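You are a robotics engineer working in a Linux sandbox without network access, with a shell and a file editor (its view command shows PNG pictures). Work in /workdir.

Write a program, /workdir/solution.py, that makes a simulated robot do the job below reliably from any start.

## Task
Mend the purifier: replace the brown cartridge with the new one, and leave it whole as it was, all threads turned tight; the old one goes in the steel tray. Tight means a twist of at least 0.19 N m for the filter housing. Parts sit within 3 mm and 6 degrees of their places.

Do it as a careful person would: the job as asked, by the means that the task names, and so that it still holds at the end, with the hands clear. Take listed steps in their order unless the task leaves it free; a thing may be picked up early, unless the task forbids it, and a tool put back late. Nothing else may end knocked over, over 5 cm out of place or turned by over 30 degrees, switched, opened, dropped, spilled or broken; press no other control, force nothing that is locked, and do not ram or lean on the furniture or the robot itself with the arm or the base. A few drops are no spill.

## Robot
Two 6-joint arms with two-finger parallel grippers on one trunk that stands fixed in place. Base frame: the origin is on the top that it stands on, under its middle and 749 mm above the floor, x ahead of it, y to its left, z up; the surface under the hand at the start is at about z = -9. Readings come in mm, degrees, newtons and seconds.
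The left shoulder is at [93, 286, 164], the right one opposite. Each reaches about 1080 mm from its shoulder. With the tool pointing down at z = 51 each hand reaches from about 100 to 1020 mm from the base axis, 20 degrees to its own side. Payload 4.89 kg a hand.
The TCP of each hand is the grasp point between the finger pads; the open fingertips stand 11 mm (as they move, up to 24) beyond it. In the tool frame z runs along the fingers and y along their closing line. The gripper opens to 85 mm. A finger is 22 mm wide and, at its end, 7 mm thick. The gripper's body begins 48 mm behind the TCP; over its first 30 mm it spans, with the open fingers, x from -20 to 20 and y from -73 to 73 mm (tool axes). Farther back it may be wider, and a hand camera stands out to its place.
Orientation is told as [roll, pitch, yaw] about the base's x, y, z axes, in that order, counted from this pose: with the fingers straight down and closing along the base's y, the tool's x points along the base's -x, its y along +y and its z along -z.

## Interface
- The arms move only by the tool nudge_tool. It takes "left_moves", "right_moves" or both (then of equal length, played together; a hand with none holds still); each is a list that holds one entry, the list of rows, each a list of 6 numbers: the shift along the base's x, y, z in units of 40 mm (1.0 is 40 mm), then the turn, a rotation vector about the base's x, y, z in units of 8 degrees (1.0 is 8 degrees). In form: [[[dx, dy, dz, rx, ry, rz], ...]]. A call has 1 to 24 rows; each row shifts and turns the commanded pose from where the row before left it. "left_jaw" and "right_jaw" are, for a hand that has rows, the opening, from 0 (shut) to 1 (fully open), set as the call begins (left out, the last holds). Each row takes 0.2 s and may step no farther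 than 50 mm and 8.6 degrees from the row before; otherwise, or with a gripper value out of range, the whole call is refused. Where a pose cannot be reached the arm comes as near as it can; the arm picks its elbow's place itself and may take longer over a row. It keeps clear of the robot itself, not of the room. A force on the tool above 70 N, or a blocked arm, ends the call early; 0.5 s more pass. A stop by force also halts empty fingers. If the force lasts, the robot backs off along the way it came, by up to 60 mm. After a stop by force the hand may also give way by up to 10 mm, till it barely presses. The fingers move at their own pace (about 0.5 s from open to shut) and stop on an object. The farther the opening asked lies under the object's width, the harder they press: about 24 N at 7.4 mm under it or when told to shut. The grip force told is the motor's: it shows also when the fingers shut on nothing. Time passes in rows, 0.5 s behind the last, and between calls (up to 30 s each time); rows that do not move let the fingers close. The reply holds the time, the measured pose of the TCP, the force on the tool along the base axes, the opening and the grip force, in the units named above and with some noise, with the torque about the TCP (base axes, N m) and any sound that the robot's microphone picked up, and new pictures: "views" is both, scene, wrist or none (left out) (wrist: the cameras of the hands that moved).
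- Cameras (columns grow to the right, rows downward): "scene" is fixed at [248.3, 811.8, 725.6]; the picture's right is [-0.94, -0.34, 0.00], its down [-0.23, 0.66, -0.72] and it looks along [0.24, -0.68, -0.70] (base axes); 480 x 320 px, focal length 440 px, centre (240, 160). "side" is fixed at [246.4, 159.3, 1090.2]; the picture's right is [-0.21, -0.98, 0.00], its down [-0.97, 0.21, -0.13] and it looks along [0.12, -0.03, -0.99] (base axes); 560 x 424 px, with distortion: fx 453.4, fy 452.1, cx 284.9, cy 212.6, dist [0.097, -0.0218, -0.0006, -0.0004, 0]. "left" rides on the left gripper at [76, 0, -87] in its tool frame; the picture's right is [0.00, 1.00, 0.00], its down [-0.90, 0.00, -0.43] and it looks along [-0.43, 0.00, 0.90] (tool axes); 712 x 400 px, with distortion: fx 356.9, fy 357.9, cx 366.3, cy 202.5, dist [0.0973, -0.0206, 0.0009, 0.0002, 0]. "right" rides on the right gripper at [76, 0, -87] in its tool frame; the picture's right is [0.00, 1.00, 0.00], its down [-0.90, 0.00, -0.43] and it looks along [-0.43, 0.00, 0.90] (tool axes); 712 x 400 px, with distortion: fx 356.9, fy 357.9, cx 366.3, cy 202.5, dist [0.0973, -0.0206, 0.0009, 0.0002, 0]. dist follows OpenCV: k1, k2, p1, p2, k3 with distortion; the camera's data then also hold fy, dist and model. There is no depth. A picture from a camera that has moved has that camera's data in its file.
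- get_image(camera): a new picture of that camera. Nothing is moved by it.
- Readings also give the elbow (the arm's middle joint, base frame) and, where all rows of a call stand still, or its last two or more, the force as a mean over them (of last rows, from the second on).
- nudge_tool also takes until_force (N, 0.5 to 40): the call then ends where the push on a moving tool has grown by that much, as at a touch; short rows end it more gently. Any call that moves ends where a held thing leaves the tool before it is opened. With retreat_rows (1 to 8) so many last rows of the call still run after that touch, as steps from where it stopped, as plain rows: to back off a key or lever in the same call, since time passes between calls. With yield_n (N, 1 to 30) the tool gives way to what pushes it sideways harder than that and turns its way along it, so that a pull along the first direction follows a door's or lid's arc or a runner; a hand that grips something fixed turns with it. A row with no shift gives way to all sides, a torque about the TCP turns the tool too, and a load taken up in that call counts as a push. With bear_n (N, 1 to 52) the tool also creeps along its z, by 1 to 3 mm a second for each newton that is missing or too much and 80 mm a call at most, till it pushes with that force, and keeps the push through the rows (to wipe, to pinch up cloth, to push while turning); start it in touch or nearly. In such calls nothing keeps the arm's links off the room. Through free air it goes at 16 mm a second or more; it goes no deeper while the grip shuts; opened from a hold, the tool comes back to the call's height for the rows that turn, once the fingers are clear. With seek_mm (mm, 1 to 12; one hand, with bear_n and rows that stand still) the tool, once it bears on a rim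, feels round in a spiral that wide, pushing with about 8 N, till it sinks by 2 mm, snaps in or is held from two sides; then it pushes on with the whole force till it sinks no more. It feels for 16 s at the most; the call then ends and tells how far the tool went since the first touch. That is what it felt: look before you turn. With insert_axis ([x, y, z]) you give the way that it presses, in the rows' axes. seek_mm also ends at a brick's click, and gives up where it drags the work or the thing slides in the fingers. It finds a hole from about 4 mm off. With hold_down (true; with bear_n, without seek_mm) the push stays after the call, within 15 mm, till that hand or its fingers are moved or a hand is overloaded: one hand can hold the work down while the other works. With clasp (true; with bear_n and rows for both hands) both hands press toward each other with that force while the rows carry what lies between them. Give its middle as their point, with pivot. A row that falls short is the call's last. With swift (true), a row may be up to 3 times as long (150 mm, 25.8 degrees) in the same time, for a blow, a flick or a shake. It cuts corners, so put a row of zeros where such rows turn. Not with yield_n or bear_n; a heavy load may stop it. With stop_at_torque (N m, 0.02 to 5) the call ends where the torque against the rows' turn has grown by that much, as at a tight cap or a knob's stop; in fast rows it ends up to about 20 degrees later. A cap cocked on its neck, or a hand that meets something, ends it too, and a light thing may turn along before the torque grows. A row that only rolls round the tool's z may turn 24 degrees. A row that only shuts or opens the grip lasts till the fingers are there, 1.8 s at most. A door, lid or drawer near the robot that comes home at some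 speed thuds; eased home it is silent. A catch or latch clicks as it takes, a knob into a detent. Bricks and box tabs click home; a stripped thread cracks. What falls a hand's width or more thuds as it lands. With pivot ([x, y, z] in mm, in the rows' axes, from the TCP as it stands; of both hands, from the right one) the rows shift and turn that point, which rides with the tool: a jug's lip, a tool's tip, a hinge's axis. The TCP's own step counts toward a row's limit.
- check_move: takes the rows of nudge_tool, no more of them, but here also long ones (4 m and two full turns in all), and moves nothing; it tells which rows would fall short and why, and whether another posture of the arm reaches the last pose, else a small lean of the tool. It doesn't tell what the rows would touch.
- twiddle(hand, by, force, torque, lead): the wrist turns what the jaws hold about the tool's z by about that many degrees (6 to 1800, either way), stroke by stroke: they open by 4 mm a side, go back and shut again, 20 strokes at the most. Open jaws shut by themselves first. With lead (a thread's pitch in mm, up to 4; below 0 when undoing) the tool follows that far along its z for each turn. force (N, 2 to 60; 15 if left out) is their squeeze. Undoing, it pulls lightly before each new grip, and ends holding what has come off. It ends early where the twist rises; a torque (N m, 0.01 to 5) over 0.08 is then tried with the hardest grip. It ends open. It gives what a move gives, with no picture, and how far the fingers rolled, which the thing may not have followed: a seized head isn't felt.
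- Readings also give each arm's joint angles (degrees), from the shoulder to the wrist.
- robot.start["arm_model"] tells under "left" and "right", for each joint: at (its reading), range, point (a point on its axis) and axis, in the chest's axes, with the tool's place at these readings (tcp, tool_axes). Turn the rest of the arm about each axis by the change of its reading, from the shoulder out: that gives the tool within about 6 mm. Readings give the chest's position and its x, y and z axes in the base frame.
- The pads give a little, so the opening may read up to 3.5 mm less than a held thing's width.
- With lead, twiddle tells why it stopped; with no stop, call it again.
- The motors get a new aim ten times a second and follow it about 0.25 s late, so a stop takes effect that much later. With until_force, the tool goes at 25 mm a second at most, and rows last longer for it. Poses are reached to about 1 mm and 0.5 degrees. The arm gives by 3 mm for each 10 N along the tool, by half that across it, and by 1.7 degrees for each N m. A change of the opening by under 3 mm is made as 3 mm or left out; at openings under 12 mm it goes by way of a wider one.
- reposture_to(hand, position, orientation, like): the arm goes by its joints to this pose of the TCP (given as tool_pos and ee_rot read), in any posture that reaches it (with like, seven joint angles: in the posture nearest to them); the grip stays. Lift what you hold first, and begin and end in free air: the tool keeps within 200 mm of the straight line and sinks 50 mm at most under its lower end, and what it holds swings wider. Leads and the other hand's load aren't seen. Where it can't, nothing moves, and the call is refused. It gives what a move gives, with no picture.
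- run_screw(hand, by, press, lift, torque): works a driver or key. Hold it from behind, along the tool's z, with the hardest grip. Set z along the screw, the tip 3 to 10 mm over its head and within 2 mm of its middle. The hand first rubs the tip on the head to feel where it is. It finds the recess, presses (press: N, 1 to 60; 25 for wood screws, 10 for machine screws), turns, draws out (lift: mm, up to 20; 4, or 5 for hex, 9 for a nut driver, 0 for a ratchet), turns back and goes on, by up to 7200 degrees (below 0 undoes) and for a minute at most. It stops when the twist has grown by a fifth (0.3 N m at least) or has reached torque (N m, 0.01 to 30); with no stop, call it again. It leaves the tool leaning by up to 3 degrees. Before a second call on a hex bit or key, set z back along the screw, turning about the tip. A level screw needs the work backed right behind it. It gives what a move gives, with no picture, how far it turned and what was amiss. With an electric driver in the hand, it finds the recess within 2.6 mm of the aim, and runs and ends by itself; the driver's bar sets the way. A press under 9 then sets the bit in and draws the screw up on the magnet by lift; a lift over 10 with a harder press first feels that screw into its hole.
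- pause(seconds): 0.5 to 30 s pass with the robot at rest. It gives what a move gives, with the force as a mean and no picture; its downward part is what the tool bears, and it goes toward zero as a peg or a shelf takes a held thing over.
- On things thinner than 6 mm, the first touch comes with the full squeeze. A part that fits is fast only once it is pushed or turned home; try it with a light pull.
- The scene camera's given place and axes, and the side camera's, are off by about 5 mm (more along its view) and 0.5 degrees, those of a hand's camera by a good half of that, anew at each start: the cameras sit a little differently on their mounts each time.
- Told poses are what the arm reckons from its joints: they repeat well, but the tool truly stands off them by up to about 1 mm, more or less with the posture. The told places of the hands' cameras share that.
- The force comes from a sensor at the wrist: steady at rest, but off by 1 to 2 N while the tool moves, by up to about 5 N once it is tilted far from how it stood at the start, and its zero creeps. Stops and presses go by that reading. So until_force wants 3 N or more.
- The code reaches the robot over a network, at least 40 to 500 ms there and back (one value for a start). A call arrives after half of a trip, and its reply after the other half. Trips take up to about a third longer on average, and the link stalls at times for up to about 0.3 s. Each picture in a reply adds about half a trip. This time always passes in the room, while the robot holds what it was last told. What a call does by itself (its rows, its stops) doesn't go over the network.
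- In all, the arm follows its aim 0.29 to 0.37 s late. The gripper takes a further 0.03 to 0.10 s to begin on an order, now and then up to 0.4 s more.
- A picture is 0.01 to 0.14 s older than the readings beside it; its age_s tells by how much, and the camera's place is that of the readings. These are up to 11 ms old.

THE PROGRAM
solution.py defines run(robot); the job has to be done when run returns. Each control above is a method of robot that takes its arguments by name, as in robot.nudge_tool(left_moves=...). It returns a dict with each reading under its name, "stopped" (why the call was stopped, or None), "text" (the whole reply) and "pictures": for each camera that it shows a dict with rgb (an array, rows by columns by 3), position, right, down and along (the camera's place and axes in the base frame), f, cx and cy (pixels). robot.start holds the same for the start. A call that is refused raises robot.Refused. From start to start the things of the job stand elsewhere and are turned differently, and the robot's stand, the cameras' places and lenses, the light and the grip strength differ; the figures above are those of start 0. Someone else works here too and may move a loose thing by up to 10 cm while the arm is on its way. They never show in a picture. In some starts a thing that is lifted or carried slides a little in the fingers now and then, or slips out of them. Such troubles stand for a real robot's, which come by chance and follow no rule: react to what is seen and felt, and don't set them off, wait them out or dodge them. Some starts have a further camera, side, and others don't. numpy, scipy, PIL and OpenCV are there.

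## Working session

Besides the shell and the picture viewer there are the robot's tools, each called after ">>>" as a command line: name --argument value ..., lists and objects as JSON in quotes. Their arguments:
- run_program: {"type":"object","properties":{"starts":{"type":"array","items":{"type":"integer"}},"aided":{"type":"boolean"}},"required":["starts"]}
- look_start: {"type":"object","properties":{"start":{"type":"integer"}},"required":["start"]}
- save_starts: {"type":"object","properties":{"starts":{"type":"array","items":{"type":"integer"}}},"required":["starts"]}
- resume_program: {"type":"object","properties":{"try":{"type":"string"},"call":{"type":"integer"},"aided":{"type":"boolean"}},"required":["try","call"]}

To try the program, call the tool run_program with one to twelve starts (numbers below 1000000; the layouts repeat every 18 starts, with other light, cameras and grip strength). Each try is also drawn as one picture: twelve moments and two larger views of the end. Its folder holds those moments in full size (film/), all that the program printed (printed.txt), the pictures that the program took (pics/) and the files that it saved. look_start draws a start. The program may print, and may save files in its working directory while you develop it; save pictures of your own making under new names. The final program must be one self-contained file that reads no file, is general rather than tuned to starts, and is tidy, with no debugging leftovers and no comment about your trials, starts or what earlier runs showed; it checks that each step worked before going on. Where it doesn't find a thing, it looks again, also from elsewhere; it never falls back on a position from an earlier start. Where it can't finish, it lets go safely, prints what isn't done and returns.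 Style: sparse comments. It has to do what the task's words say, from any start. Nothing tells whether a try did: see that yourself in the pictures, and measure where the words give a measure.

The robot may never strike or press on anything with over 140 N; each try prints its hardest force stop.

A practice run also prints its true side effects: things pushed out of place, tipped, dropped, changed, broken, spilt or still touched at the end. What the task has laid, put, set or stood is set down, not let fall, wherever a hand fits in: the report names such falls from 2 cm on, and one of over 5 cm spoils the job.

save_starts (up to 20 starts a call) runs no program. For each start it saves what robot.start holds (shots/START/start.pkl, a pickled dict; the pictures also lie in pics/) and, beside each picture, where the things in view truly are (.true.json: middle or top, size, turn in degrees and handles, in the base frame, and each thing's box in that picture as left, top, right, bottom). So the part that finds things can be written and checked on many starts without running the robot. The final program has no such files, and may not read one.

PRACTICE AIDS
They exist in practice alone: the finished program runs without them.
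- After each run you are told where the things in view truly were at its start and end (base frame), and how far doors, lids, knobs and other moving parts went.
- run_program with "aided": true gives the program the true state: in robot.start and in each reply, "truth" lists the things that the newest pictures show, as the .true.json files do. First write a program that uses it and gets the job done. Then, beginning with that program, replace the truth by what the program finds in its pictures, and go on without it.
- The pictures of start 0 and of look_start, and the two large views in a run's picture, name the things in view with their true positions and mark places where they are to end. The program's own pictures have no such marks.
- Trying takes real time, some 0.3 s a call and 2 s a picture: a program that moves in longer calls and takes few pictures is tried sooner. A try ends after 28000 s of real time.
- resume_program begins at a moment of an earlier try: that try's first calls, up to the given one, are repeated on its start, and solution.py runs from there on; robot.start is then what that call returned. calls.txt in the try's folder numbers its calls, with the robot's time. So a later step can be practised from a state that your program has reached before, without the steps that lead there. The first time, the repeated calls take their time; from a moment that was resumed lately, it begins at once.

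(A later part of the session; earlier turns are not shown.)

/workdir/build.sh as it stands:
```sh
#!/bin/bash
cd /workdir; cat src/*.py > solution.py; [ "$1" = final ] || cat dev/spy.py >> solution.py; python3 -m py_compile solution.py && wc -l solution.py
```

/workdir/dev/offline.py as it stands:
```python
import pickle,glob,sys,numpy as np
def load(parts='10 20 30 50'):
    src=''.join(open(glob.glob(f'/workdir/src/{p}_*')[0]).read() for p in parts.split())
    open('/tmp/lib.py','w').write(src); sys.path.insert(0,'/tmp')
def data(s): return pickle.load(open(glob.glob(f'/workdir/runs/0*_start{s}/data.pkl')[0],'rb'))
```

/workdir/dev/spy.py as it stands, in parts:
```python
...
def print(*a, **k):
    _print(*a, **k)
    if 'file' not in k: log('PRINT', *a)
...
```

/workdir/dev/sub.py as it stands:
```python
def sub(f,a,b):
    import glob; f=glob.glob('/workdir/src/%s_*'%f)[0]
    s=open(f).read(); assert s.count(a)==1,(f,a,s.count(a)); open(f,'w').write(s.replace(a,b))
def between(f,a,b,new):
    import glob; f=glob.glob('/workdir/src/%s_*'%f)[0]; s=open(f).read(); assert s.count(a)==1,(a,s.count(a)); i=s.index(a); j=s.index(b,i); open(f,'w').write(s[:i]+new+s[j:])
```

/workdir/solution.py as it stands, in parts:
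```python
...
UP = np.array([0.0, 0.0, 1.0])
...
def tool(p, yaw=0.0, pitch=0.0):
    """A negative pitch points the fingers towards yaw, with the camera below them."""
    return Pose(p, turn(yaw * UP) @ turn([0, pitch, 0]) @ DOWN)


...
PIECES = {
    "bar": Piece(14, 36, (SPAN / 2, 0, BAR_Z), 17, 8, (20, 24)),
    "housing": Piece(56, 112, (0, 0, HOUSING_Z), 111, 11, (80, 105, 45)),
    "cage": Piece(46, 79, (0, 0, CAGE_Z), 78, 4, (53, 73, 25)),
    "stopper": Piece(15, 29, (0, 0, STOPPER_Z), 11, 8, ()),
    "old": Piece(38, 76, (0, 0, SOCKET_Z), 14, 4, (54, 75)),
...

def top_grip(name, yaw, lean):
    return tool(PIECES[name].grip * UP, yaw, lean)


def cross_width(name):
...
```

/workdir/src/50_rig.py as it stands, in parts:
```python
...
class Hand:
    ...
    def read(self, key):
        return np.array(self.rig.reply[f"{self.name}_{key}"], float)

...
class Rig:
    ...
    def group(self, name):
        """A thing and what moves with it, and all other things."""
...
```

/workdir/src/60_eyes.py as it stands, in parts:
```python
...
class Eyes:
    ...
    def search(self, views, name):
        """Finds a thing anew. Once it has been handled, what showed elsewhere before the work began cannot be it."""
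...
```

>>> run_program --starts '[6009,6010,6011,6012,6013,6014,6015,6016,6017,6018,6019,6021]'

```text
start 6009: the program ran to its end; ended at 995 s after 417 calls; force stops 0; side effects: none; picture: runs/058_start6009/film.png
truly, at the start (base frame, mm): purifier base middle [297.0, 32.0, 84.0], turned -151.0 degrees; new cartridge middle [403.0, 270.0, 45.0], turned -4.0 degrees; carbon block middle [279.0, 23.0, 76.0], turned -151.0 degrees; guard cage middle [362.0, 69.0, 80.0], turned -151.0 degrees; guard cage middle [279.0, 23.0, 80.0], turned -151.0 degrees; locking bar middle [321.0, 46.0, 155.0], turned -151.0 degrees; filter housing middle [362.0, 69.0, 89.0], turned -151.0 degrees; filter housing middle [279.0, 23.0, 89.0], turned -151.0 degrees; brown cartridge middle [362.0, 69.0, 76.0], turned -151.0 degrees; scrap top [184.0, -267.0, -5.0], turned -69.0 degrees; purifier leaflet middle [549.0, -43.0, 124.0], turned -104.0 degrees; peg stand middle [440.0, 259.0, 4.0], turned -78.0 degrees
truly, at the end (base frame, mm): 
Trying to put the brown cartridge in the tray: stopped in row 10 (right hand): the held thing left the tool; the commanded pose is now the measured one
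Trying to put the new cartridge in: stopped in row 10 (left hand): the held thing left the tool; the commanded pose is now the measured one
Trying to put the new cartridge in: the new cannot be reached: the fingers met something
The cartridge is replaced and the purifier is closed.

start 6010: the program ran to its end; ended at 593 s after 258 calls; force stops 0; side effects: none; picture: runs/058_start6010/film.png
truly, at the start (base frame, mm): purifier base middle [276.0, 199.0, 85.0], turned -52.0 degrees; new cartridge middle [356.0, 434.0, 45.0], turned 161.0 degrees; carbon block middle [289.0, 183.0, 77.0], turned -52.0 degrees; guard cage middle [230.0, 257.0, 81.0], turned -52.0 degrees; guard cage middle [289.0, 183.0, 81.0], turned -52.0 degrees; locking bar middle [259.0, 220.0, 156.0], turned -52.0 degrees; filter housing middle [230.0, 257.0, 90.0], turned -52.0 degrees; filter housing middle [289.0, 183.0, 90.0], turned -52.0 degrees; brown cartridge middle [230.0, 257.0, 77.0], turned -52.0 degrees; scrap top [269.0, -185.0, -4.0], turned -89.0 degrees; purifier leaflet middle [536.0, 83.0, 125.0], turned -84.0 degrees; peg stand middle [312.0, 420.0, 5.0], turned -104.0 degrees; steel tray middle [269.0, -185.0, 12.0], turned -89.0 degrees
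truly, at the end (base frame, mm): purifier base middle [277.0, 201.0, 85.0], turned -51.0 degrees; new cartridge middle [230.0, 259.0, 77.0], turned 54.0 degrees; carbon block middle [289.0, 185.0, 77.0], turned -51.0 degrees; guard cage middle [230.0, 258.0, 81.0], turned -42.0 degrees; guard cage middle [289.0, 185.0, 81.0], turned -51.0 degrees; locking bar middle [259.0, 222.0, 156.0], turned -51.0 degrees; filter housing middle [229.0, 259.0, 90.0], turned -55.0 degrees; filter housing middle [289.0, 185.0, 90.0], turned -51.0 degrees; brown cartridge middle [270.0, -186.0, 37.0], turned -90.0 degrees; scrap top [269.0, -185.0, -4.0], turned -89.0 degrees; peg stand middle [312.0, 420.0, 5.0], turned -104.0 degrees
The cartridge is replaced and the purifier is closed.

start 6011: the program ran to its end; ended at 710 s after 287 calls; force stops 0; side effects: none; picture: runs/058_start6011/film.png
truly, at the start (base frame, mm): purifier base middle [264.0, 209.0, 88.0], turned -80.0 degrees; new cartridge middle [215.0, 534.0, 13.0], turned -125.0 degrees; carbon block middle [268.0, 190.0, 80.0], turned -80.0 degrees; guard cage middle [252.0, 283.0, 84.0], turned -80.0 degrees; guard cage middle [268.0, 190.0, 84.0], turned -80.0 degrees; locking bar middle [260.0, 236.0, 159.0], turned -80.0 degrees; filter housing middle [252.0, 283.0, 93.0], turned -80.0 degrees; filter housing middle [268.0, 190.0, 93.0], turned -80.0 degrees; brown cartridge middle [252.0, 283.0, 80.0], turned -80.0 degrees; scrap top [286.0, -119.0, -1.0], turned -119.0 degrees; purifier leaflet middle [586.0, 74.0, 128.0], turned -81.0 degrees; peg stand middle [321.0, 447.0, 8.0], turned -88.0 degrees; steel tray middle [286.0, -119.0, 15.0], turned -119.0 degrees
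truly, at the end (base frame, mm): purifier base middle [264.0, 210.0, 88.0], turned -80.0 degrees; new cartridge middle [250.0, 284.0, 80.0], turned -93.0 degrees; carbon block middle [268.0, 191.0, 80.0], turned -80.0 degrees; guard cage middle [250.0, 284.0, 84.0], turned -77.0 degrees; guard cage middle [268.0, 191.0, 84.0], turned -80.0 degrees; locking bar middle [260.0, 238.0, 159.0], turned -81.0 degrees; filter housing middle [251.0, 284.0, 93.0], turned -94.0 degrees; filter housing middle [268.0, 191.0, 93.0], turned -80.0 degrees; brown cartridge middle [287.0, -120.0, 41.0], turned -59.0 degrees; scrap top [286.0, -119.0, -1.0], turned -119.0 degrees; peg stand middle [321.0, 447.0, 8.0], turned -88.0 degrees
The cartridge is replaced and the purifier is closed.

start 6012: the program ran to its end; ended at 636 s after 255 calls; force stops 0; side effects: none; picture: runs/058_start6012/film.png
truly, at the start (base frame, mm): purifier base middle [337.0, 112.0, 85.0], turned -135.0 degrees; new cartridge middle [382.0, 400.0, 45.0], turned 5.0 degrees; carbon block middle [322.0, 98.0, 77.0], turned -135.0 degrees; guard cage middle [390.0, 165.0, 81.0], turned -135.0 degrees; guard cage middle [322.0, 98.0, 81.0], turned -135.0 degrees; locking bar middle [356.0, 131.0, 155.0], turned -135.0 degrees; filter housing middle [390.0, 165.0, 90.0], turned -135.0 degrees; filter housing middle [322.0, 98.0, 90.0], turned -135.0 degrees; brown cartridge middle [390.0, 165.0, 77.0], turned -135.0 degrees; scrap top [281.0, -192.0, -4.0], turned -83.0 degrees; purifier leaflet middle [586.0, 60.0, 124.0], turned -103.0 degrees; peg stand middle [398.0, 379.0, 5.0], turned -130.0 degrees; steel tray middle [281.0, -192.0, 12.0], turned -83.0 degrees
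truly, at the end (base frame, mm): purifier base middle [336.0, 112.0, 85.0], turned -135.0 degrees; new cartridge middle [390.0, 166.0, 77.0], turned -129.0 degrees; carbon block middle [322.0, 98.0, 77.0], turned -135.0 degrees; guard cage middle [390.0, 165.0, 81.0], turned -134.0 degrees; guard cage middle [322.0, 98.0, 81.0], turned -135.0 degrees; locking bar middle [356.0, 131.0, 155.0], turned -135.0 degrees; filter housing middle [389.0, 166.0, 90.0], turned -142.0 degrees; filter housing middle [322.0, 98.0, 90.0], turned -135.0 degrees; brown cartridge middle [281.0, -192.0, 37.0], turned 120.0 degrees; scrap top [281.0, -192.0, -4.0], turned -83.0 degrees; peg stand middle [398.0, 379.0, 5.0], turned -130.0 degrees
The cartridge is replaced and the purifier is closed.

start 6013: the program ran to its end; ended at 776 s after 297 calls; force stops 0; side effects: none; picture: runs/058_start6013/film.png
truly, at the start (base frame, mm): purifier base middle [236.0, 114.0, 92.0], turned -90.0 degrees; new cartridge middle [298.0, 413.0, 17.0], turned 128.0 degrees; carbon block middle [236.0, 94.0, 84.0], turned -90.0 degrees; guard cage middle [235.0, 189.0, 88.0], turned -90.0 degrees; guard cage middle [236.0, 94.0, 88.0], turned -90.0 degrees; locking bar middle [236.0, 142.0, 163.0], turned -90.0 degrees; filter housing middle [235.0, 189.0, 97.0], turned -90.0 degrees; filter housing middle [236.0, 94.0, 97.0], turned -90.0 degrees; brown cartridge middle [235.0, 189.0, 84.0], turned -90.0 degrees; scrap top [312.0, -238.0, 3.0], turned -78.0 degrees; purifier leaflet middle [493.0, 6.0, 132.0], turned -80.0 degrees; steel tray middle [312.0, -238.0, 19.0], turned -78.0 degrees
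truly, at the end (base frame, mm): purifier base middle [236.0, 114.0, 92.0], turned -89.0 degrees; new cartridge middle [235.0, 189.0, 84.0], turned -15.0 degrees; carbon block middle [236.0, 94.0, 84.0], turned -89.0 degrees; guard cage middle [235.0, 189.0, 88.0], turned -85.0 degrees; guard cage middle [236.0, 94.0, 88.0], turned -89.0 degrees; locking bar middle [235.0, 142.0, 163.0], turned -90.0 degrees; filter housing middle [235.0, 189.0, 97.0], turned -111.0 degrees; filter housing middle [236.0, 94.0, 97.0], turned -89.0 degrees; brown cartridge middle [313.0, -240.0, 45.0], turned -87.0 degrees; scrap top [312.0, -238.0, 3.0], turned -78.0 degrees
Trying to put the new cartridge in: the new is not in the fingers
The cartridge is replaced and the purifier is closed.

start 6014: the program ran to its end; ended at 577 s after 263 calls; force stops 0; side effects: none; picture: runs/058_start6014/film.png
truly, at the start (base frame, mm): purifier base middle [271.0, 115.0, 84.0], turned -55.0 degrees; new cartridge middle [371.0, 389.0, 45.0], turned 109.0 degrees; carbon block middle [282.0, 98.0, 77.0], turned -55.0 degrees; guard cage middle [227.0, 176.0, 81.0], turned -55.0 degrees; guard cage middle [282.0, 98.0, 81.0], turned -55.0 degrees; locking bar middle [255.0, 137.0, 155.0], turned -55.0 degrees; filter housing middle [227.0, 176.0, 90.0], turned -55.0 degrees; filter housing middle [282.0, 98.0, 90.0], turned -55.0 degrees; brown cartridge middle [227.0, 176.0, 77.0], turned -55.0 degrees; scrap top [347.0, -154.0, -4.0], turned -66.0 degrees; purifier leaflet middle [571.0, 52.0, 124.0], turned -95.0 degrees; peg stand middle [336.0, 398.0, 5.0], turned -76.0 degrees; steel tray middle [347.0, -154.0, 12.0], turned -66.0 degrees
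truly, at the end (base frame, mm): purifier base middle [270.0, 114.0, 84.0], turned -55.0 degrees; new cartridge middle [226.0, 176.0, 77.0], turned 53.0 degrees; carbon block middle [281.0, 98.0, 77.0], turned -55.0 degrees; guard cage middle [227.0, 175.0, 81.0], turned -55.0 degrees; guard cage middle [281.0, 98.0, 81.0], turned -55.0 degrees; locking bar middle [254.0, 137.0, 155.0], turned -55.0 degrees; filter housing middle [226.0, 175.0, 90.0], turned -5.0 degrees; filter housing middle [281.0, 98.0, 90.0], turned -55.0 degrees; scrap top [347.0, -154.0, -4.0], turned -66.0 degrees; peg stand middle [336.0, 398.0, 5.0], turned -76.0 degrees
The cartridge is replaced and the purifier is closed.

start 6015: the program ran to its end; ended at 680 s after 309 calls; force stops 0; side effects: none; picture: runs/058_start6015/film.png
truly, at the start (base frame, mm): purifier base middle [279.0, 186.0, 90.0], turned -99.0 degrees; new cartridge middle [358.0, 367.0, 15.0], turned 42.0 degrees; carbon block middle [276.0, 166.0, 82.0], turned -99.0 degrees; guard cage middle [290.0, 260.0, 86.0], turned -99.0 degrees; guard cage middle [276.0, 166.0, 86.0], turned -99.0 degrees; locking bar middle [283.0, 213.0, 161.0], turned -99.0 degrees; filter housing middle [290.0, 260.0, 95.0], turned -99.0 degrees; filter housing middle [276.0, 166.0, 95.0], turned -99.0 degrees; brown cartridge middle [290.0, 260.0, 82.0], turned -99.0 degrees; scrap top [398.0, -145.0, 1.0], turned -119.0 degrees; steel tray middle [398.0, -145.0, 17.0], turned -119.0 degrees; peg stand middle [286.0, 474.0, 10.0], turned -108.0 degrees
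truly, at the end (base frame, mm): purifier base middle [278.0, 186.0, 90.0], turned -98.0 degrees; new cartridge middle [288.0, 260.0, 82.0], turned 67.0 degrees; carbon block middle [274.0, 166.0, 82.0], turned -98.0 degrees; guard cage middle [290.0, 260.0, 86.0], turned -86.0 degrees; guard cage middle [274.0, 166.0, 86.0], turned -98.0 degrees; locking bar middle [282.0, 213.0, 161.0], turned -99.0 degrees; filter housing middle [289.0, 260.0, 95.0], turned 6.0 degrees; filter housing middle [275.0, 166.0, 95.0], turned -98.0 degrees; brown cartridge middle [399.0, -147.0, 43.0], turned -87.0 degrees; scrap top [398.0, -145.0, 1.0], turned -119.0 degrees; purifier leaflet middle [569.0, 184.0, 130.0], turned -79.0 degrees; peg stand middle [286.0, 474.0, 10.0], turned -108.0 degrees
The cartridge is replaced and the purifier is closed.

start 6016: the program ran to its end; ended at 673 s after 264 calls; force stops 0; side effects: none; picture: runs/058_start6016/film.png
truly, at the start (base frame, mm): purifier base middle [318.0, 13.0, 92.0], turned -115.0 degrees; new cartridge middle [268.0, 454.0, 19.0], turned -18.0 degrees; carbon block middle [309.0, -5.0, 85.0], turned -115.0 degrees; guard cage middle [349.0, 81.0, 89.0], turned -115.0 degrees; guard cage middle [309.0, -5.0, 89.0], turned -115.0 degrees; locking bar middle [329.0, 38.0, 163.0], turned -115.0 degrees; filter housing middle [349.0, 81.0, 98.0], turned -115.0 degrees; filter housing middle [309.0, -5.0, 98.0], turned -115.0 degrees; brown cartridge middle [349.0, 81.0, 85.0], turned -115.0 degrees; scrap top [251.0, -293.0, 4.0], turned -119.0 degrees; purifier leaflet middle [553.0, -55.0, 132.0], turned -86.0 degrees; peg stand middle [356.0, 292.0, 13.0], turned -114.0 degrees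; steel tray middle [251.0, -293.0, 20.0], turned -119.0 degrees
truly, at the end (base frame, mm): purifier base middle [318.0, 14.0, 92.0], turned -115.0 degrees; new cartridge middle [348.0, 82.0, 85.0], turned -153.0 degrees; carbon block middle [309.0, -5.0, 85.0], turned -115.0 degrees; guard cage middle [349.0, 81.0, 89.0], turned -115.0 degrees; guard cage middle [309.0, -5.0, 89.0], turned -115.0 degrees; locking bar middle [330.0, 39.0, 163.0], turned -115.0 degrees; filter housing middle [349.0, 82.0, 98.0], turned -121.0 degrees; filter housing middle [309.0, -5.0, 98.0], turned -115.0 degrees; brown cartridge middle [271.0, -304.0, 45.0], turned 151.0 degrees; scrap top [251.0, -293.0, 4.0], turned -119.0 degrees; peg stand middle [356.0, 292.0, 13.0], turned -114.0 degrees
The cartridge is replaced and the purifier is closed.

start 6017: the program ran to its end; ended at 602 s after 254 calls; force stops 0; side effects: none; picture: runs/058_start6017/film.png
truly, at the start (base frame, mm): purifier base middle [254.0, 82.0, 93.0], turned -89.0 degrees; new cartridge middle [358.0, 315.0, 53.0], turned 160.0 degrees; carbon block middle [254.0, 62.0, 85.0], turned -89.0 degrees; guard cage middle [252.0, 157.0, 89.0], turned -89.0 degrees; guard cage middle [254.0, 62.0, 89.0], turned -89.0 degrees; locking bar middle [253.0, 109.0, 164.0], turned -89.0 degrees; filter housing middle [252.0, 157.0, 98.0], turned -89.0 degrees; filter housing middle [254.0, 62.0, 98.0], turned -89.0 degrees; brown cartridge middle [252.0, 157.0, 85.0], turned -89.0 degrees; scrap top [217.0, -210.0, 4.0], turned -74.0 degrees; purifier leaflet middle [543.0, 48.0, 132.0], turned -114.0 degrees; peg stand middle [388.0, 351.0, 13.0], turned -86.0 degrees; steel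 tray middle [217.0, -210.0, 20.0], turned -74.0 degrees
truly, at the end (base frame, mm): purifier base middle [253.0, 82.0, 93.0], turned -89.0 degrees; new cartridge middle [252.0, 157.0, 85.0], turned 102.0 degrees; carbon block middle [254.0, 62.0, 85.0], turned -89.0 degrees; guard cage middle [252.0, 157.0, 89.0], turned -89.0 degrees; guard cage middle [254.0, 62.0, 89.0], turned -89.0 degrees; locking bar middle [253.0, 110.0, 164.0], turned -89.0 degrees; filter housing middle [252.0, 157.0, 98.0], turned -67.0 degrees; filter housing middle [254.0, 62.0, 98.0], turned -89.0 degrees; brown cartridge middle [229.0, -174.0, 45.0], turned -149.0 degrees; scrap top [217.0, -210.0, 4.0], turned -74.0 degrees; peg stand middle [388.0, 351.0, 13.0], turned -86.0 degrees
The cartridge is replaced and the purifier is closed.

start 6018: the program ran to its end; ended at 740 s after 278 calls; force stops 0; side effects: none; picture: runs/058_start6018/film.png
truly, at the start (base frame, mm): purifier base middle [271.0, 19.0, 88.0], turned -102.0 degrees; new cartridge middle [198.0, 248.0, 13.0], turned 131.0 degrees; carbon block middle [267.0, 0.0, 80.0], turned -102.0 degrees; guard cage middle [288.0, 92.0, 84.0], turned -102.0 degrees; guard cage middle [267.0, 0.0, 84.0], turned -102.0 degrees; locking bar middle [277.0, 46.0, 159.0], turned -102.0 degrees; filter housing middle [288.0, 92.0, 93.0], turned -102.0 degrees; filter housing middle [267.0, 0.0, 93.0], turned -102.0 degrees; brown cartridge middle [288.0, 92.0, 80.0], turned -102.0 degrees; scrap top [174.0, -256.0, -1.0], turned -118.0 degrees; purifier leaflet middle [480.0, -138.0, 128.0], turned -87.0 degrees
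truly, at the end (base frame, mm): purifier base middle [271.0, 19.0, 88.0], turned -102.0 degrees; new cartridge middle [287.0, 93.0, 80.0], turned 151.0 degrees; carbon block middle [267.0, 0.0, 80.0], turned -102.0 degrees; guard cage middle [287.0, 93.0, 84.0], turned -104.0 degrees; guard cage middle [267.0, 0.0, 84.0], turned -102.0 degrees; locking bar middle [278.0, 47.0, 159.0], turned -103.0 degrees; filter housing middle [288.0, 93.0, 93.0], turned -114.0 degrees; filter housing middle [267.0, 0.0, 93.0], turned -102.0 degrees; brown cartridge middle [192.0, -266.0, 41.0], turned -151.0 degrees; scrap top [174.0, -256.0, -1.0], turned -118.0 degrees; purifier leaflet middle [480.0, -138.0, 128.0], turned -87.0 degrees; peg stand middle [309.0, 315.0, 8.0], turned -112.0 degrees
The cartridge is replaced and the purifier is closed.

start 6019: the program ran to its end; ended at 697 s after 312 calls; force stops 0; side effects: none; picture: runs/058_start6019/film.png
truly, at the start (base frame, mm): purifier base middle [251.0, 51.0, 83.0], turned -69.0 degrees; new cartridge middle [217.0, 412.0, 44.0], turned -21.0 degrees; carbon block middle [258.0, 33.0, 75.0], turned -69.0 degrees; guard cage middle [224.0, 121.0, 79.0], turned -69.0 degrees; guard cage middle [258.0, 33.0, 79.0], turned -69.0 degrees; locking bar middle [241.0, 77.0, 154.0], turned -69.0 degrees; filter housing middle [224.0, 121.0, 89.0], turned -69.0 degrees; filter housing middle [258.0, 33.0, 89.0], turned -69.0 degrees; brown cartridge middle [224.0, 121.0, 75.0], turned -69.0 degrees; scrap top [256.0, -213.0, -6.0], turned -42.0 degrees; purifier leaflet middle [492.0, 202.0, 123.0], turned -76.0 degrees
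truly, at the end (base frame, mm): purifier base middle [251.0, 53.0, 83.0], turned -69.0 degrees; new cartridge middle [225.0, 123.0, 75.0], turned 90.0 degrees; carbon block middle [258.0, 34.0, 75.0], turned -69.0 degrees; guard cage middle [225.0, 124.0, 79.0], turned -75.0 degrees; guard cage middle [258.0, 34.0, 79.0], turned -69.0 degrees; locking bar middle [242.0, 78.0, 154.0], turned -69.0 degrees; filter housing middle [225.0, 123.0, 89.0], turned -46.0 degrees; filter housing middle [258.0, 34.0, 89.0], turned -69.0 degrees; brown cartridge middle [271.0, -198.0, 36.0], turned -156.0 degrees; scrap top [256.0, -213.0, -6.0], turned -42.0 degrees; purifier leaflet middle [492.0, 202.0, 123.0], turned -76.0 degrees
The cartridge is replaced and the purifier is closed.

start 6021: the program ran to its end; ended at 691 s after 329 calls; force stops 0; side effects: none; picture: runs/058_start6021/film.png
truly, at the start (base frame, mm): purifier base middle [214.0, 94.0, 88.0], turned -127.0 degrees; new cartridge middle [259.0, 297.0, 14.0], turned -58.0 degrees; carbon block middle [202.0, 78.0, 80.0], turned -127.0 degrees; guard cage middle [259.0, 155.0, 84.0], turned -127.0 degrees; guard cage middle [202.0, 78.0, 84.0], turned -127.0 degrees; locking bar middle [230.0, 117.0, 159.0], turned -127.0 degrees; filter housing middle [259.0, 155.0, 93.0], turned -127.0 degrees; filter housing middle [202.0, 78.0, 93.0], turned -127.0 degrees; brown cartridge middle [259.0, 155.0, 80.0], turned -127.0 degrees; scrap top [301.0, -197.0, -1.0], turned -76.0 degrees; purifier leaflet middle [540.0, 176.0, 128.0], turned -83.0 degrees; peg stand middle [334.0, 397.0, 8.0], turned -86.0 degrees; steel tray middle [301.0, -197.0, 15.0], turned -76.0 degrees
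truly, at the end (base frame, mm): purifier base middle [214.0, 95.0, 88.0], turned -126.0 degrees; new cartridge middle [259.0, 156.0, 80.0], turned 69.0 degrees; carbon block middle [202.0, 79.0, 80.0], turned -126.0 degrees; guard cage middle [259.0, 156.0, 84.0], turned -126.0 degrees; guard cage middle [202.0, 79.0, 84.0], turned -126.0 degrees; locking bar middle [230.0, 117.0, 159.0], turned -127.0 degrees; filter housing middle [258.0, 156.0, 93.0], turned -40.0 degrees; filter housing middle [202.0, 79.0, 93.0], turned -126.0 degrees; brown cartridge middle [302.0, -198.0, 41.0], turned -89.0 degrees; scrap top [301.0, -197.0, -1.0], turned -76.0 degrees; purifier leaflet middle [540.0, 176.0, 128.0], turned -83.0 degrees; peg stand middle [334.0, 397.0, 8.0], turned -86.0 degrees
The cartridge is replaced and the purifier is closed.
```

View /workdir/runs/058_start6009/film.png

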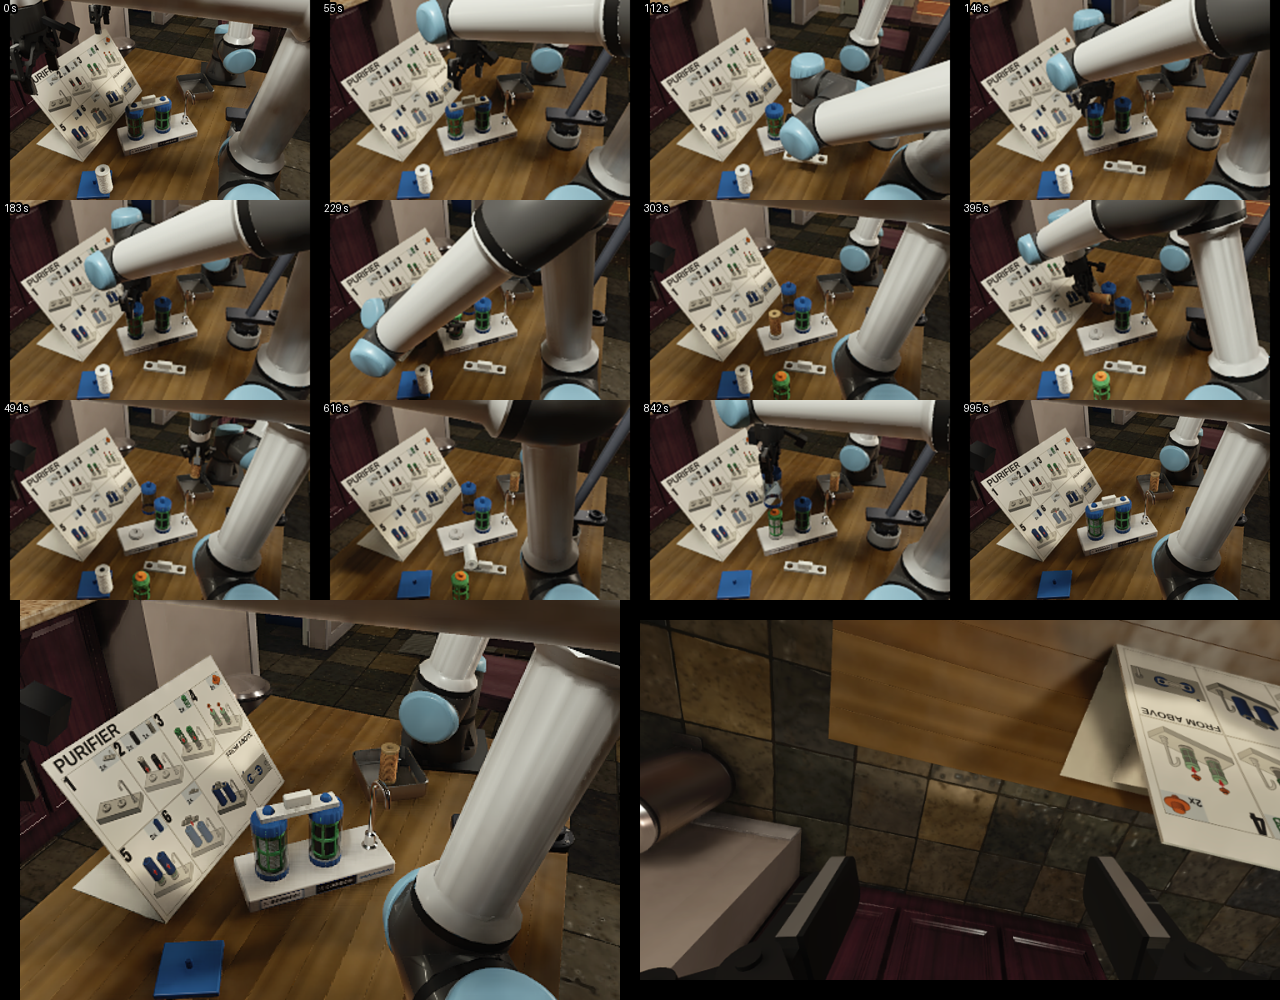

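View /workdir/runs/058_start6014/film.png

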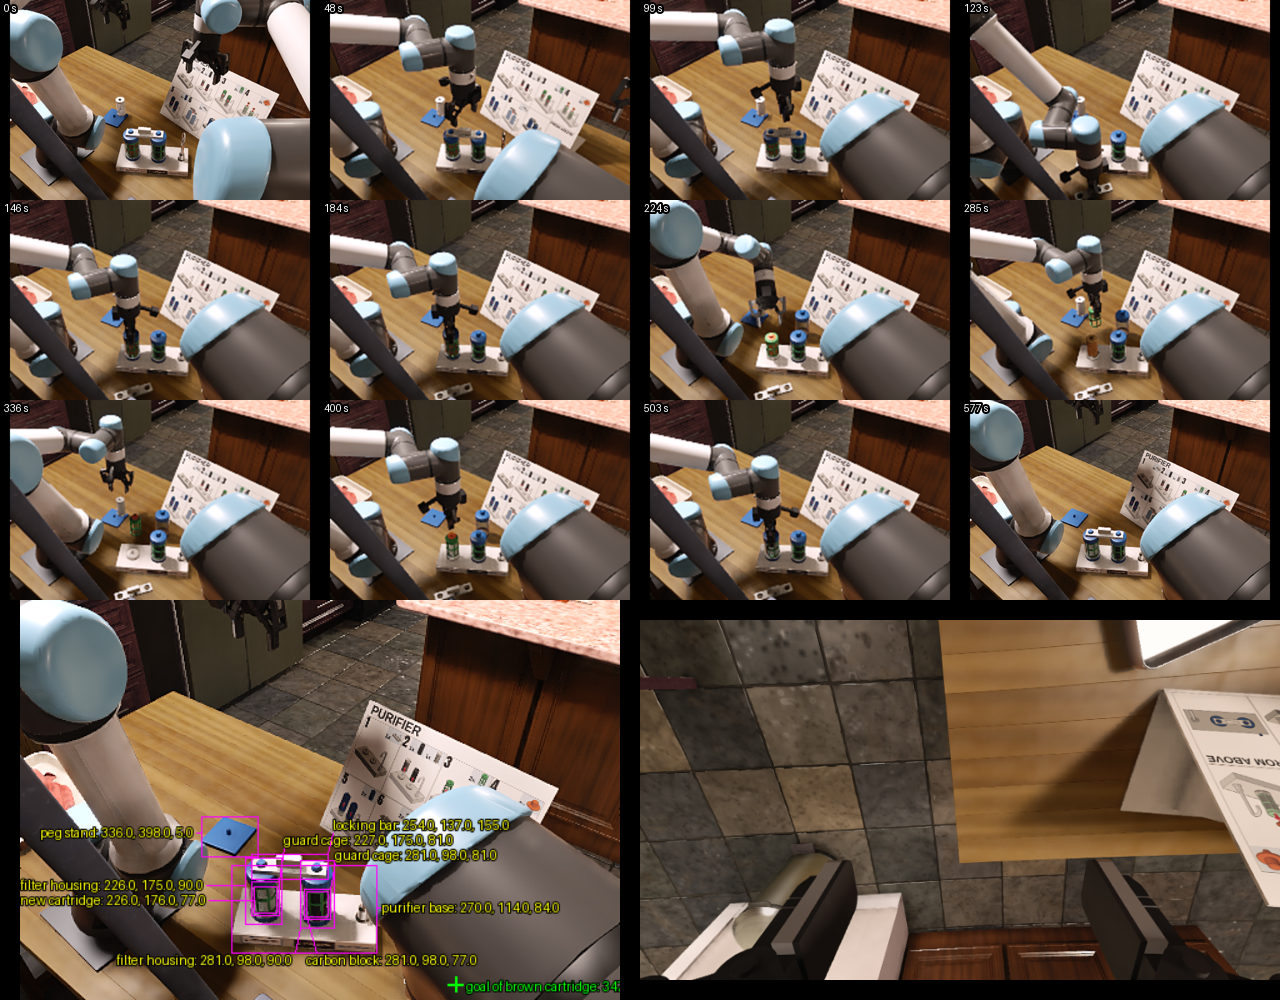

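```bash
cd /workdir; ls runs/058_start6009 runs/058_start6009/film; ls runs/058_start6009/pics | tail -8; tail -5 runs/058_start6009/calls.txt | cut -c1-200; tail -3 runs/058_start6014/calls.txt | cut -c1-200
```

```text
runs/058_start6009:
calls.txt
film
film.png
pics
printed.txt
solution.py

runs/058_start6009/film:
00_0s.png
01_55s.png
02_112s.png
03_146s.png
04_183s.png
05_229s.png
06_303s.png
07_395s.png
08_494s.png
09_616s.png
10_842s.png
11_995s.png
448_left.json
448_left.png
451_left.json
451_left.png
456_left.json
456_left.png
462_left.json
462_left.png
413 987.8 s nudge_tool
414 989.0 s nudge_tool
415 990.5 s nudge_tool
416 991.5 s nudge_tool
417 995.2 s nudge_tool
261 572.6 s nudge_tool
262 573.7 s nudge_tool
263 577.1 s nudge_tool
```

```bash
cd /workdir && python3 - <<'E'
import glob,json
from PIL import Image
for f in sorted(glob.glob('runs/058_start6014/pics/*.json')):
    j=json.load(open(f)); print(f.split('/')[-1][:-5],[round(x) for x in j['position']],end='; ')
E
ls runs/058_start6009/pics/*.png | tail -12
```

```text
000_left [364, 449, 472]; 000_right [311, 18, 459]; 000_scene [-203, -312, 840]; 000_side [111, 160, 1072]; 002_left [498, 399, 507]; 004_left [309, 420, 509]; 007_right [327, -110, 507]; 009_right [307, -310, 507]; 012_left [308, 129, 509]; 015_left [255, 212, 317]; 017_left [189, 173, 317]; 021_left [256, 59, 318]; 028_left [212, 197, 334]; 032_left [211, 199, 264]; 038_left [63, 119, 165]; 045_left [62, 118, 186]; 047_left [159, 208, 293]; 051_left [158, 207, 224]; 092_left [329, 206, 242]; 099_left [326, 207, 260]; 104_left [339, 310, 127]; 113_right [156, 152, 306]; 128_left [158, 209, 276]; 131_left [158, 208, 207]; 137_left [274, 308, 209]; 143_left [278, 305, 231]; 147_left [159, 209, 270]; 150_left [159, 209, 199]; 156_left [307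, -89, 229]; 162_left [308, -84, 228]; 165_left [306, 349, 238]; 168_left [305, 351, 168]; 173_left [158, 206, 239]; 179_left [160, 206, 271]; 181_left [275, 309, 228]; 184_left [273, 308, 159]; 190_left [158, 208, 311]; 197_left [160, 206, 279]; 206_left [334, 216, 262]; 209_left [335, 215, 191]; 216_left [159, 208, 359]; 281_left [150, 160, 294]; 284_left [64, 116, 186]; 287_left [63, 117, 116]; 293_left [210, 198, 306]; 298_left [210, 197, 334]; runs/058_start6009/pics/369_left.png
runs/058_start6009/pics/372_left.png
runs/058_start6009/pics/378_left.png
runs/058_start6009/pics/383_left.png
runs/058_start6009/pics/387_left.png
runs/058_start6009/pics/391_left.png
runs/058_start6009/pics/395_left.png
runs/058_start6009/pics/445_left.png
runs/058_start6009/pics/448_left.png
runs/058_start6009/pics/451_left.png
runs/058_start6009/pics/456_left.png
runs/058_start6009/pics/462_left.png
```

```bash
cd /workdir && python3 - <<'E'
from PIL import Image
fs=['058_start6014/pics/162_left','058_start6009/pics/462_left','058_start6009/pics/395_left','058_start6009/pics/445_left']
W=Image.new('RGB',(1424,800))
for i,f in enumerate(fs): W.paste(Image.open(f'runs/{f}.png').resize((712,400)),(712*(i%2),400*(i//2)))
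W.save('/tmp/end058.png')
E
cmp solution.py runs/058_start6009/solution.py && echo same
```

```text
same
```

View /tmp/end058.png

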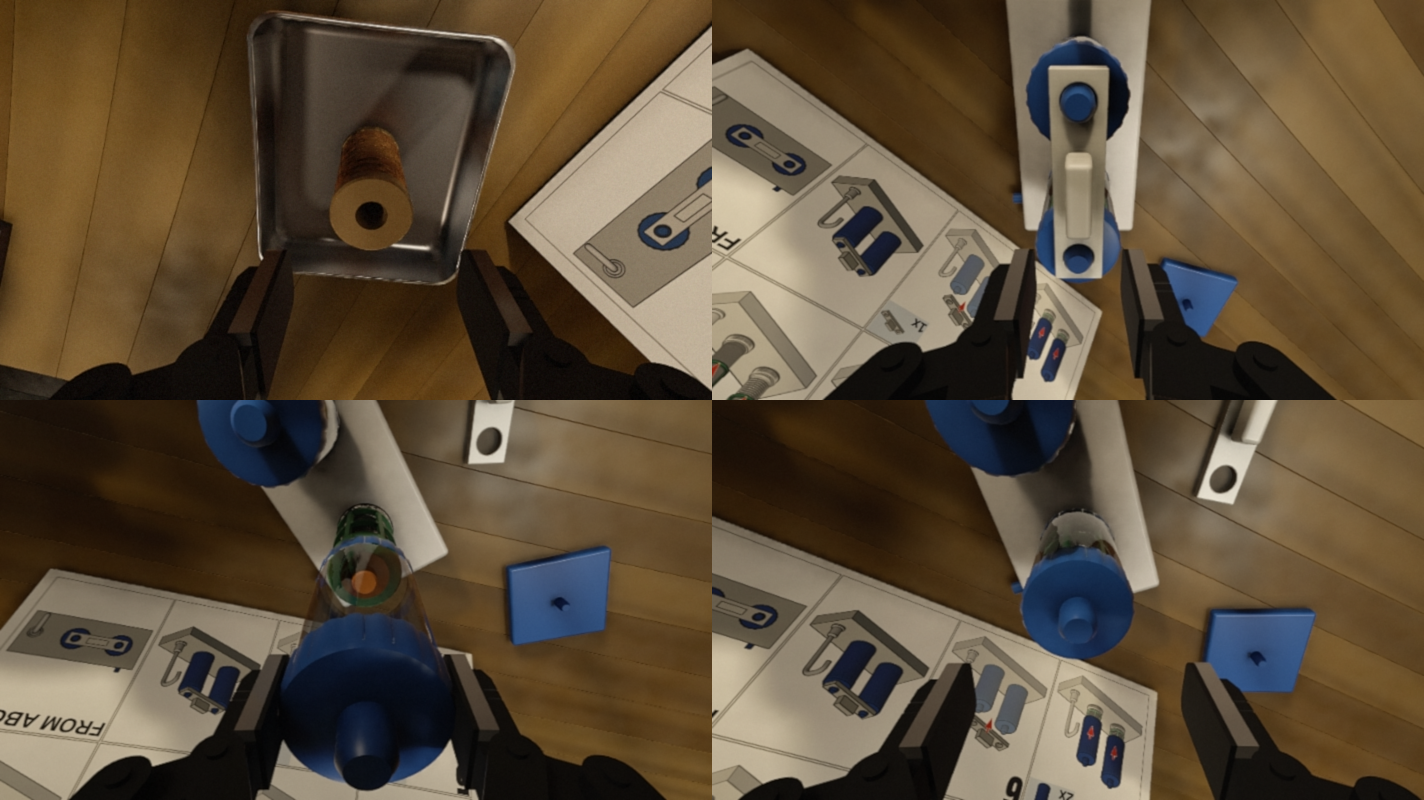

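```bash
cd /workdir && python3 - <<'E'
import glob,pickle,numpy as np,re
d=pickle.load(open('runs/057_start5029/v030.pkl','rb'))
for t in d['truth']:
    if 'cage' in t['name'] or 'stopper' in t['name'] or 'new' in t['name'] or 'bar' in t['name']: print(t)
for r in sorted(glob.glob('runs/057_*')+glob.glob('runs/052_*')+glob.glob('runs/054_*')):
    log=open(r+'/log.txt').read().split('\n'); step={}; cur=0
    for l in log:
        if 'STEP' in l: cur+=1
        m=re.search(r' v(\d+) ',l)
        if m: step[int(m.group(1))]=cur
    out=[];last=None;other=None
    for f in sorted(glob.glob(r+'/v*.pkl')):
        d=pickle.load(open(f,'rb')); n=int(f[-7:-4])
        T=d['truth'] or []
        cb=[t for t in T if t['name']=='carbon block']
        if cb: other=np.array(cb[0]['centre']); 
        pb=[t for t in T if t['name']=='purifier base']
        key=[k for k in (T[0] if T else {}) if 'turn' in k or 'yaw' in k]
        if pb: py=pb[0][key[0]]
        if other is None: continue
        c=[t for t in T if t['name']=='guard cage' and np.linalg.norm(np.array(t['centre'])-other)>30]
        if c:
            y=round((c[0][key[0]]-py+180)%360-180)
            if (step.get(n),y)!=last and n in step: out.append(f'{step.get(n)}:{y}')
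            last=(step.get(n),y)
    print(r[5:],' '.join(out))
E
```

```text
{'name': 'new cartridge', 'centre': [227.0, 407.0, 52.0], 'size': [38.0, 38.0, 83.0], 'yaw': 8.0, 'tilt': 0, 'foot_top_z': [10.0, 93.0]}
{'name': 'guard cage', 'centre': [291.0, 261.0, 39.0], 'size': [46.0, 46.0, 81.0], 'yaw': -30.0, 'tilt': 0, 'foot_top_z': [-2.0, 79.0]}
{'name': 'bore stopper', 'centre': [291.0, 260.0, 86.0], 'size': [30.0, 30.0, 24.0], 'yaw': -29.0, 'tilt': 4, 'foot_top_z': [73.0, 100.0]}
{'name': 'guard cage', 'centre': [258.0, 33.0, 87.0], 'size': [46.0, 46.0, 81.0], 'yaw': -69.0, 'tilt': 0, 'foot_top_z': [47.0, 128.0]}
{'name': 'locking bar', 'centre': [141.0, -41.0, 14.0], 'size': [128.0, 30.0, 32.0], 'yaw': -90.0, 'tilt': 0, 'foot_top_z': [-2.0, 30.0]}
052_start3997 2:0 3:0 3:0 4:0 4:2 5:2 6:2 6:69 7:69 7:69 8:69 9:69 9:78 9:18 9:17 11:17 12:17
052_start3999 2:0 3:0 4:0 4:0 4:1 5:1 6:1 6:0 6:-22 7:-22 8:-22 9:-22 9:-1 11:-1 11:-2 12:-2
052_start4000 2:0 3:0 4:0 4:0 5:0 6:0 6:-5 7:-5 8:-5 9:-5 9:-4 9:1 11:1 11:0 12:0 12:0
052_start4001 3:0 3:0 4:0 4:2 5:2 5:3 6:3 6:2 6:1 7:1 8:1 9:1 9:2 11:2 11:2 11:3 12:3
052_start4002 2:0 3:0 4:0 4:0 5:0 6:0 6:12 7:12 8:12 9:12 9:15 9:2 11:2 11:0 12:0
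052_start4004 2:0 8:18 8:18 9:18 9:18 9:-1 11:-1 12:-1 12:-1
052_start4005 2:0
052_start4006 3:0 4:0 5:0 5:-1 6:0 6:43 7:43 8:43 8:43 9:43 9:42 9:-6 11:-6 11:-6 11:-5 12:-5
052_start4007 2:0 3:0 3:0 4:0 4:1 5:1 6:1 6:-23 7:-23 7:-23 8:-23 9:-23 9:1 11:1 12:1
052_start4009 3:0 4:0 5:0 6:0 6:-37 6:-38 7:-38 8:-38 9:-38 9:6 11:6 11:6 12:6 12:6
052_start4010 2:0 8:-18 9:-18 9:-1 11:-1 11:-1 12:-1 12:-1
052_start4012 3:0 4:0 4:0 5:0 6:0 6:51 7:51 8:51 8:51 9:51 9:-1 9:0 11:0 12:0
054_start4017 2:0 3:0 4:0 4:0 4:-1 5:-1 6:-1 6:-53 7:-53 8:-53 9:-53 9:-1 9:-2 11:-2 12:-2
054_start4018 2:0 3:0 4:0 5:0 6:0 6:-65 7:-65 8:-65 9:-65 9:1 11:1 12:1
054_start4019 3:0 4:0 4:1 5:1 6:1 6:30 7:30 8:30 9:30 9:30 9:1 9:2 11:2 11:4 12:4 12:4
054_start4020 2:0 3:0 4:0 4:1 5:1 5:2 6:1 6:-76 7:-76 8:-76 9:-76 9:-76 9:1 11:1 11:1 12:1
054_start4024 3:0 4:0 5:0 5:-1 6:-1 6:43 7:43 8:43 9:43 9:-1 11:-1 11:-3 12:-3 12:-3
054_start4026 3:0 4:0 4:1 5:1 5:0 6:0 6:21 7:21 8:21 9:21 9:21 9:0 11:0 12:0 12:0 12:0
054_start4027 3:0 4:0 5:0 6:0 6:-43 6:-44 7:-44 8:-44 9:-44 9:-44 9:-1 11:-1 11:-1 11:-2 12:-2
054_start4028 2:0 3:0 4:0 5:0 6:0 6:-16 7:-16 8:-16 8:-16 9:-16 9:-16 9:0 11:-1 11:0 12:0
054_start4030 3:0 4:0 5:0 6:0 6:51 7:51 8:51 9:51 9:-1 11:-2 12:-2 12:-2
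054_start4031 2:0 3:0 4:0 5:0 5:1 6:1 6:-68 6:-69 7:-69 8:-69 9:-69 9:-69 9:1 9:2 11:2 12:2
057_start5023 2:0 3:0 4:0 4:-1 5:-1 5:0 6:0 6:60 6:59 7:59 8:59 9:59 9:0 11:0 11:-2 12:-2
057_start5024 3:0 4:0 4:1 5:1 5:0 6:0 6:-5 6:-6 7:-6 8:-6 9:-6 9:-1 11:-1 11:-2 12:-2
057_start5025 2:0 3:0 4:0 4:1 5:1 5:-2 6:-2 6:-53 7:-53 8:-53 9:-53 9:-2 9:-3 11:-3 12:-3
057_start5027 3:0 4:0 5:0 6:0 6:-1 6:-2 7:-2 8:-2 9:-2 9:-1 11:-1 11:0 12:0
057_start5029 3:0 4:0 5:0 5:-1 6:-1 6:39 7:39 8:39 9:39 9:0 11:0 11:-4 12:-4
```

```bash
cd /workdir && python3 - <<'E'
import glob,pickle,numpy as np,re
rows=[]
def rel(r,n):
    d=pickle.load(open(f'{r}/v{n:03d}.pkl','rb'))
    p,R=d['pose']['p'],d['pose']['R']
    c=sorted([t for t in d['truth'] or [] if t['name']=='guard cage'],key=lambda t:np.linalg.norm(t['centre']-p))
    if not c or np.linalg.norm(c[0]['centre']-p)>60: return None
    h=np.degrees(np.arctan2(-R[0,1],R[1,1]))
    return (h-c[0]['yaw'])%360, round(np.degrees(np.arccos(-R[2,2])))
for r in sorted(glob.glob('runs/0[345]*')):
    try: log=open(r+'/log.txt').read().split('\n')
    except: continue
    for i,l in enumerate(log[:-2]):
        if re.search(r'confirm v\d+ . cage',l) and 'close cage' in log[i+1] and re.search(r'held v\d+ cage',log[i+2]):
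            try: a,b=[rel(r,int(re.search(r' v(\d+) ',x).group(1))) for x in (l,log[i+2])]
            except Exception as e: continue
            if a and b: rows.append((round(a[0]),round((b[0]-a[0]+180)%360-180),a[1],log[i+1].split()[3],r[5:]))
import collections
g=collections.defaultdict(list)
for x in rows: g[x[0]%180].append(f'{x[1]}({x[3]})'+('*' if x[2]>5 else ''))
for k in sorted(g): print(k,' '.join(g[k]))
E
```

```text
0 0(46.2) 0(46.2)
1 -1(46.4)
11 1(45.3)
15 0(44.8)
26 0(46.3)
27 0(46.3) -1(46.1) 0(46.5) -1(46.5) -7(46.5) 0(46.4)
28 -1(46.4) 0(46.5) 0(46.2) 0(46.2)
29 0(46.3) 0(46.3) -1(46.2) 0(46.4)
30 -1(46.5) 1(46.5) -1(46.3) -1(46.3) 0(46.5) 0(46.4) -1(46.4) 1(46.3) 0(46.3) 0(46.5) 1(46.4) 1(46.4) -13(46.4) 0(46.5) -1(46.5) 0(46.4) 0(46.4) 0(46.4) 1(46.4)
31 1(46.2) 0(46.2) 0(46.5) 7(46.2) 0(46.5) -1(46.5) 1(46.4) -1(46.4) 0(46.4) 0(46.4) -1(46.5) 0(46.5) -1(46.5) 0(46.5)
32 4(46.4)
33 0(46.3) 1(46.3)
35 3(46.0)
38 1(45.9)
59 0(46.5) 0(46.5)
87 1(46.4)
89 16(44.8)* -74(44.8)*
90 -76(44.9)* -1(44.8) -14(44.8)* 6(46.4)* -15(44.8)* 0(45.5)* -15(44.8)*
91 -1(44.8)
93 0(46.4)
120 1(46.2)
121 0(46.4)
123 0(46.3)
134 1(44.9)
139 -1(45.2)
140 -1(45.6)
145 1(45.9) 0(45.9) -1(45.9)
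146 0(46.0) -1(46.0)
147 0(46.4)
149 0(46.4) 1(46.4) 0(46.5) 0(46.5) 0(46.3) -1(46.3) 0(46.4) 1(46.4) 0(46.5) 0(46.5)
150 -1(46.5) 1(46.4) 0(46.4) 1(46.4) 0(46.4) 0(46.4) 1(46.2) 0(46.2) 0(46.4) 0(46.4) 1(46.4) -6(46.2)
151 0(46.4) -1(46.4) 0(46.4) 0(46.4) 0(46.4) 0(46.4) 1(46.4) 1(46.4) 1(46.4) 0(46.4) 0(46.5) 0(46.5) 0(46.5)
152 -1(46.3) 0(46.4) 0(46.4)
157 1(46.1) 0(46.1)
165 0(44.8) 0(44.8) 1(44.8) 0(44.8)
179 1(46.2) 0(46.4)<stdin>:9: RuntimeWarning: invalid value encountered in arccos
```

```bash
cd /workdir/dev && python3 - <<'E'
from sub import *
sub(70,'''def top_grip(name, yaw, lean):
    return tool(PIECES[name].grip * UP, yaw, lean)
''','''def top_grip(name, yaw, lean):
    """The cage is taken by the flats of its twelve-sided rim, so that it does not roll in the fingers."""
    return tool(PIECES[name].grip * UP, yaw + 15 * (name == "cage"), lean)
''')
E
cd /workdir && ./build.sh final && cp solution.py dev/solution_059.py && cd dev && (timeout 550 python3 t_fake.py 2>&1 | cut -c1-160)
```

```text
1586 solution.py
0 273 5.9  l bar [220 190]  l housing [380 -40]  l cage [310 280]  l old [ 281 -192] ok 
1 310 6.3  l new [460 290]  l bar [370 440]  l housing [ 210 -100]  l cage [350 300]  l old [ 312 -238] ok 
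2 260 5.9  l bar [130  80]  l housing [400 180]  l cage [340 270]  l old [ 347 -154] ok 
3 299 6.9  l new [400 140]  l bar [130 150]  l housing [400  40]  l cage [410 450]  l old [ 398 -145] ok 
4 301 5.7  l new [200  90]  l bar [470 230]  l housing [140  10]  l cage [260 200]  l old [ 270 -304] ok 
5 265 4.8  l bar [380  80]  l housing [140 130]  l cage [380 220]  l old [ 229 -173] ok 
6 316 5.8  l new [140  50]  l bar [440 160]  l housing [160 130]  l cage [440 270]  r old [ 193 -266] ok 
7 286 5.5  l new [150 -40]  l bar [360  90]  l housing [ 410 -100]  l cage [300 260]  l old [ 271 -197] ok 
8 319 6.5  l new [270 250]  l bar [380   0]  l housing [320 340]  l cage [580 340]  l old [ 271 -215] ok 
9 306 6.6  l new [360  60]  l bar [300 -20]  l housing [390 -30]  l cage [330 270]  l old [ 301 -197] ok 
10 261 6.2  l bar [170 120]  l housing [200 -30]  l cage [410 270]  l old [ 387 -152] ok 
11 294 6.2  l new [330  30]  l bar [270 -50]  l housing [460 350]  l cage [330 280]  l old [ 278 -211] ok 
12 266 5.9  l bar [140 100]  l housing [410 120]  l cage [390 210]  l old [ 362 -151] ok 
13 282 5.5  l bar [350 -90]  l housing [130  80]  l cage [390 100]  l old [ 269 -337] ok 
14 300 6.3  l new [220 180]  l bar [150 110]  l housing [270 250]  l cage [420 250]  l old [ 263 -206] ok 
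15 285 4.8  l bar [250 170]  l housing [ 350 -100]  l cage [300 270]  r old [ 184 -267] ok 
16 279 4.9  l bar [150 140]  l housing [230  10]  l cage [350 300]  l old [ 269 -185] ok 
17 324 5.6  l new [390 220]  l bar [150 140]  l housing [500 360]  l cage [390 320]  l old [ 286 -119] ok 
```

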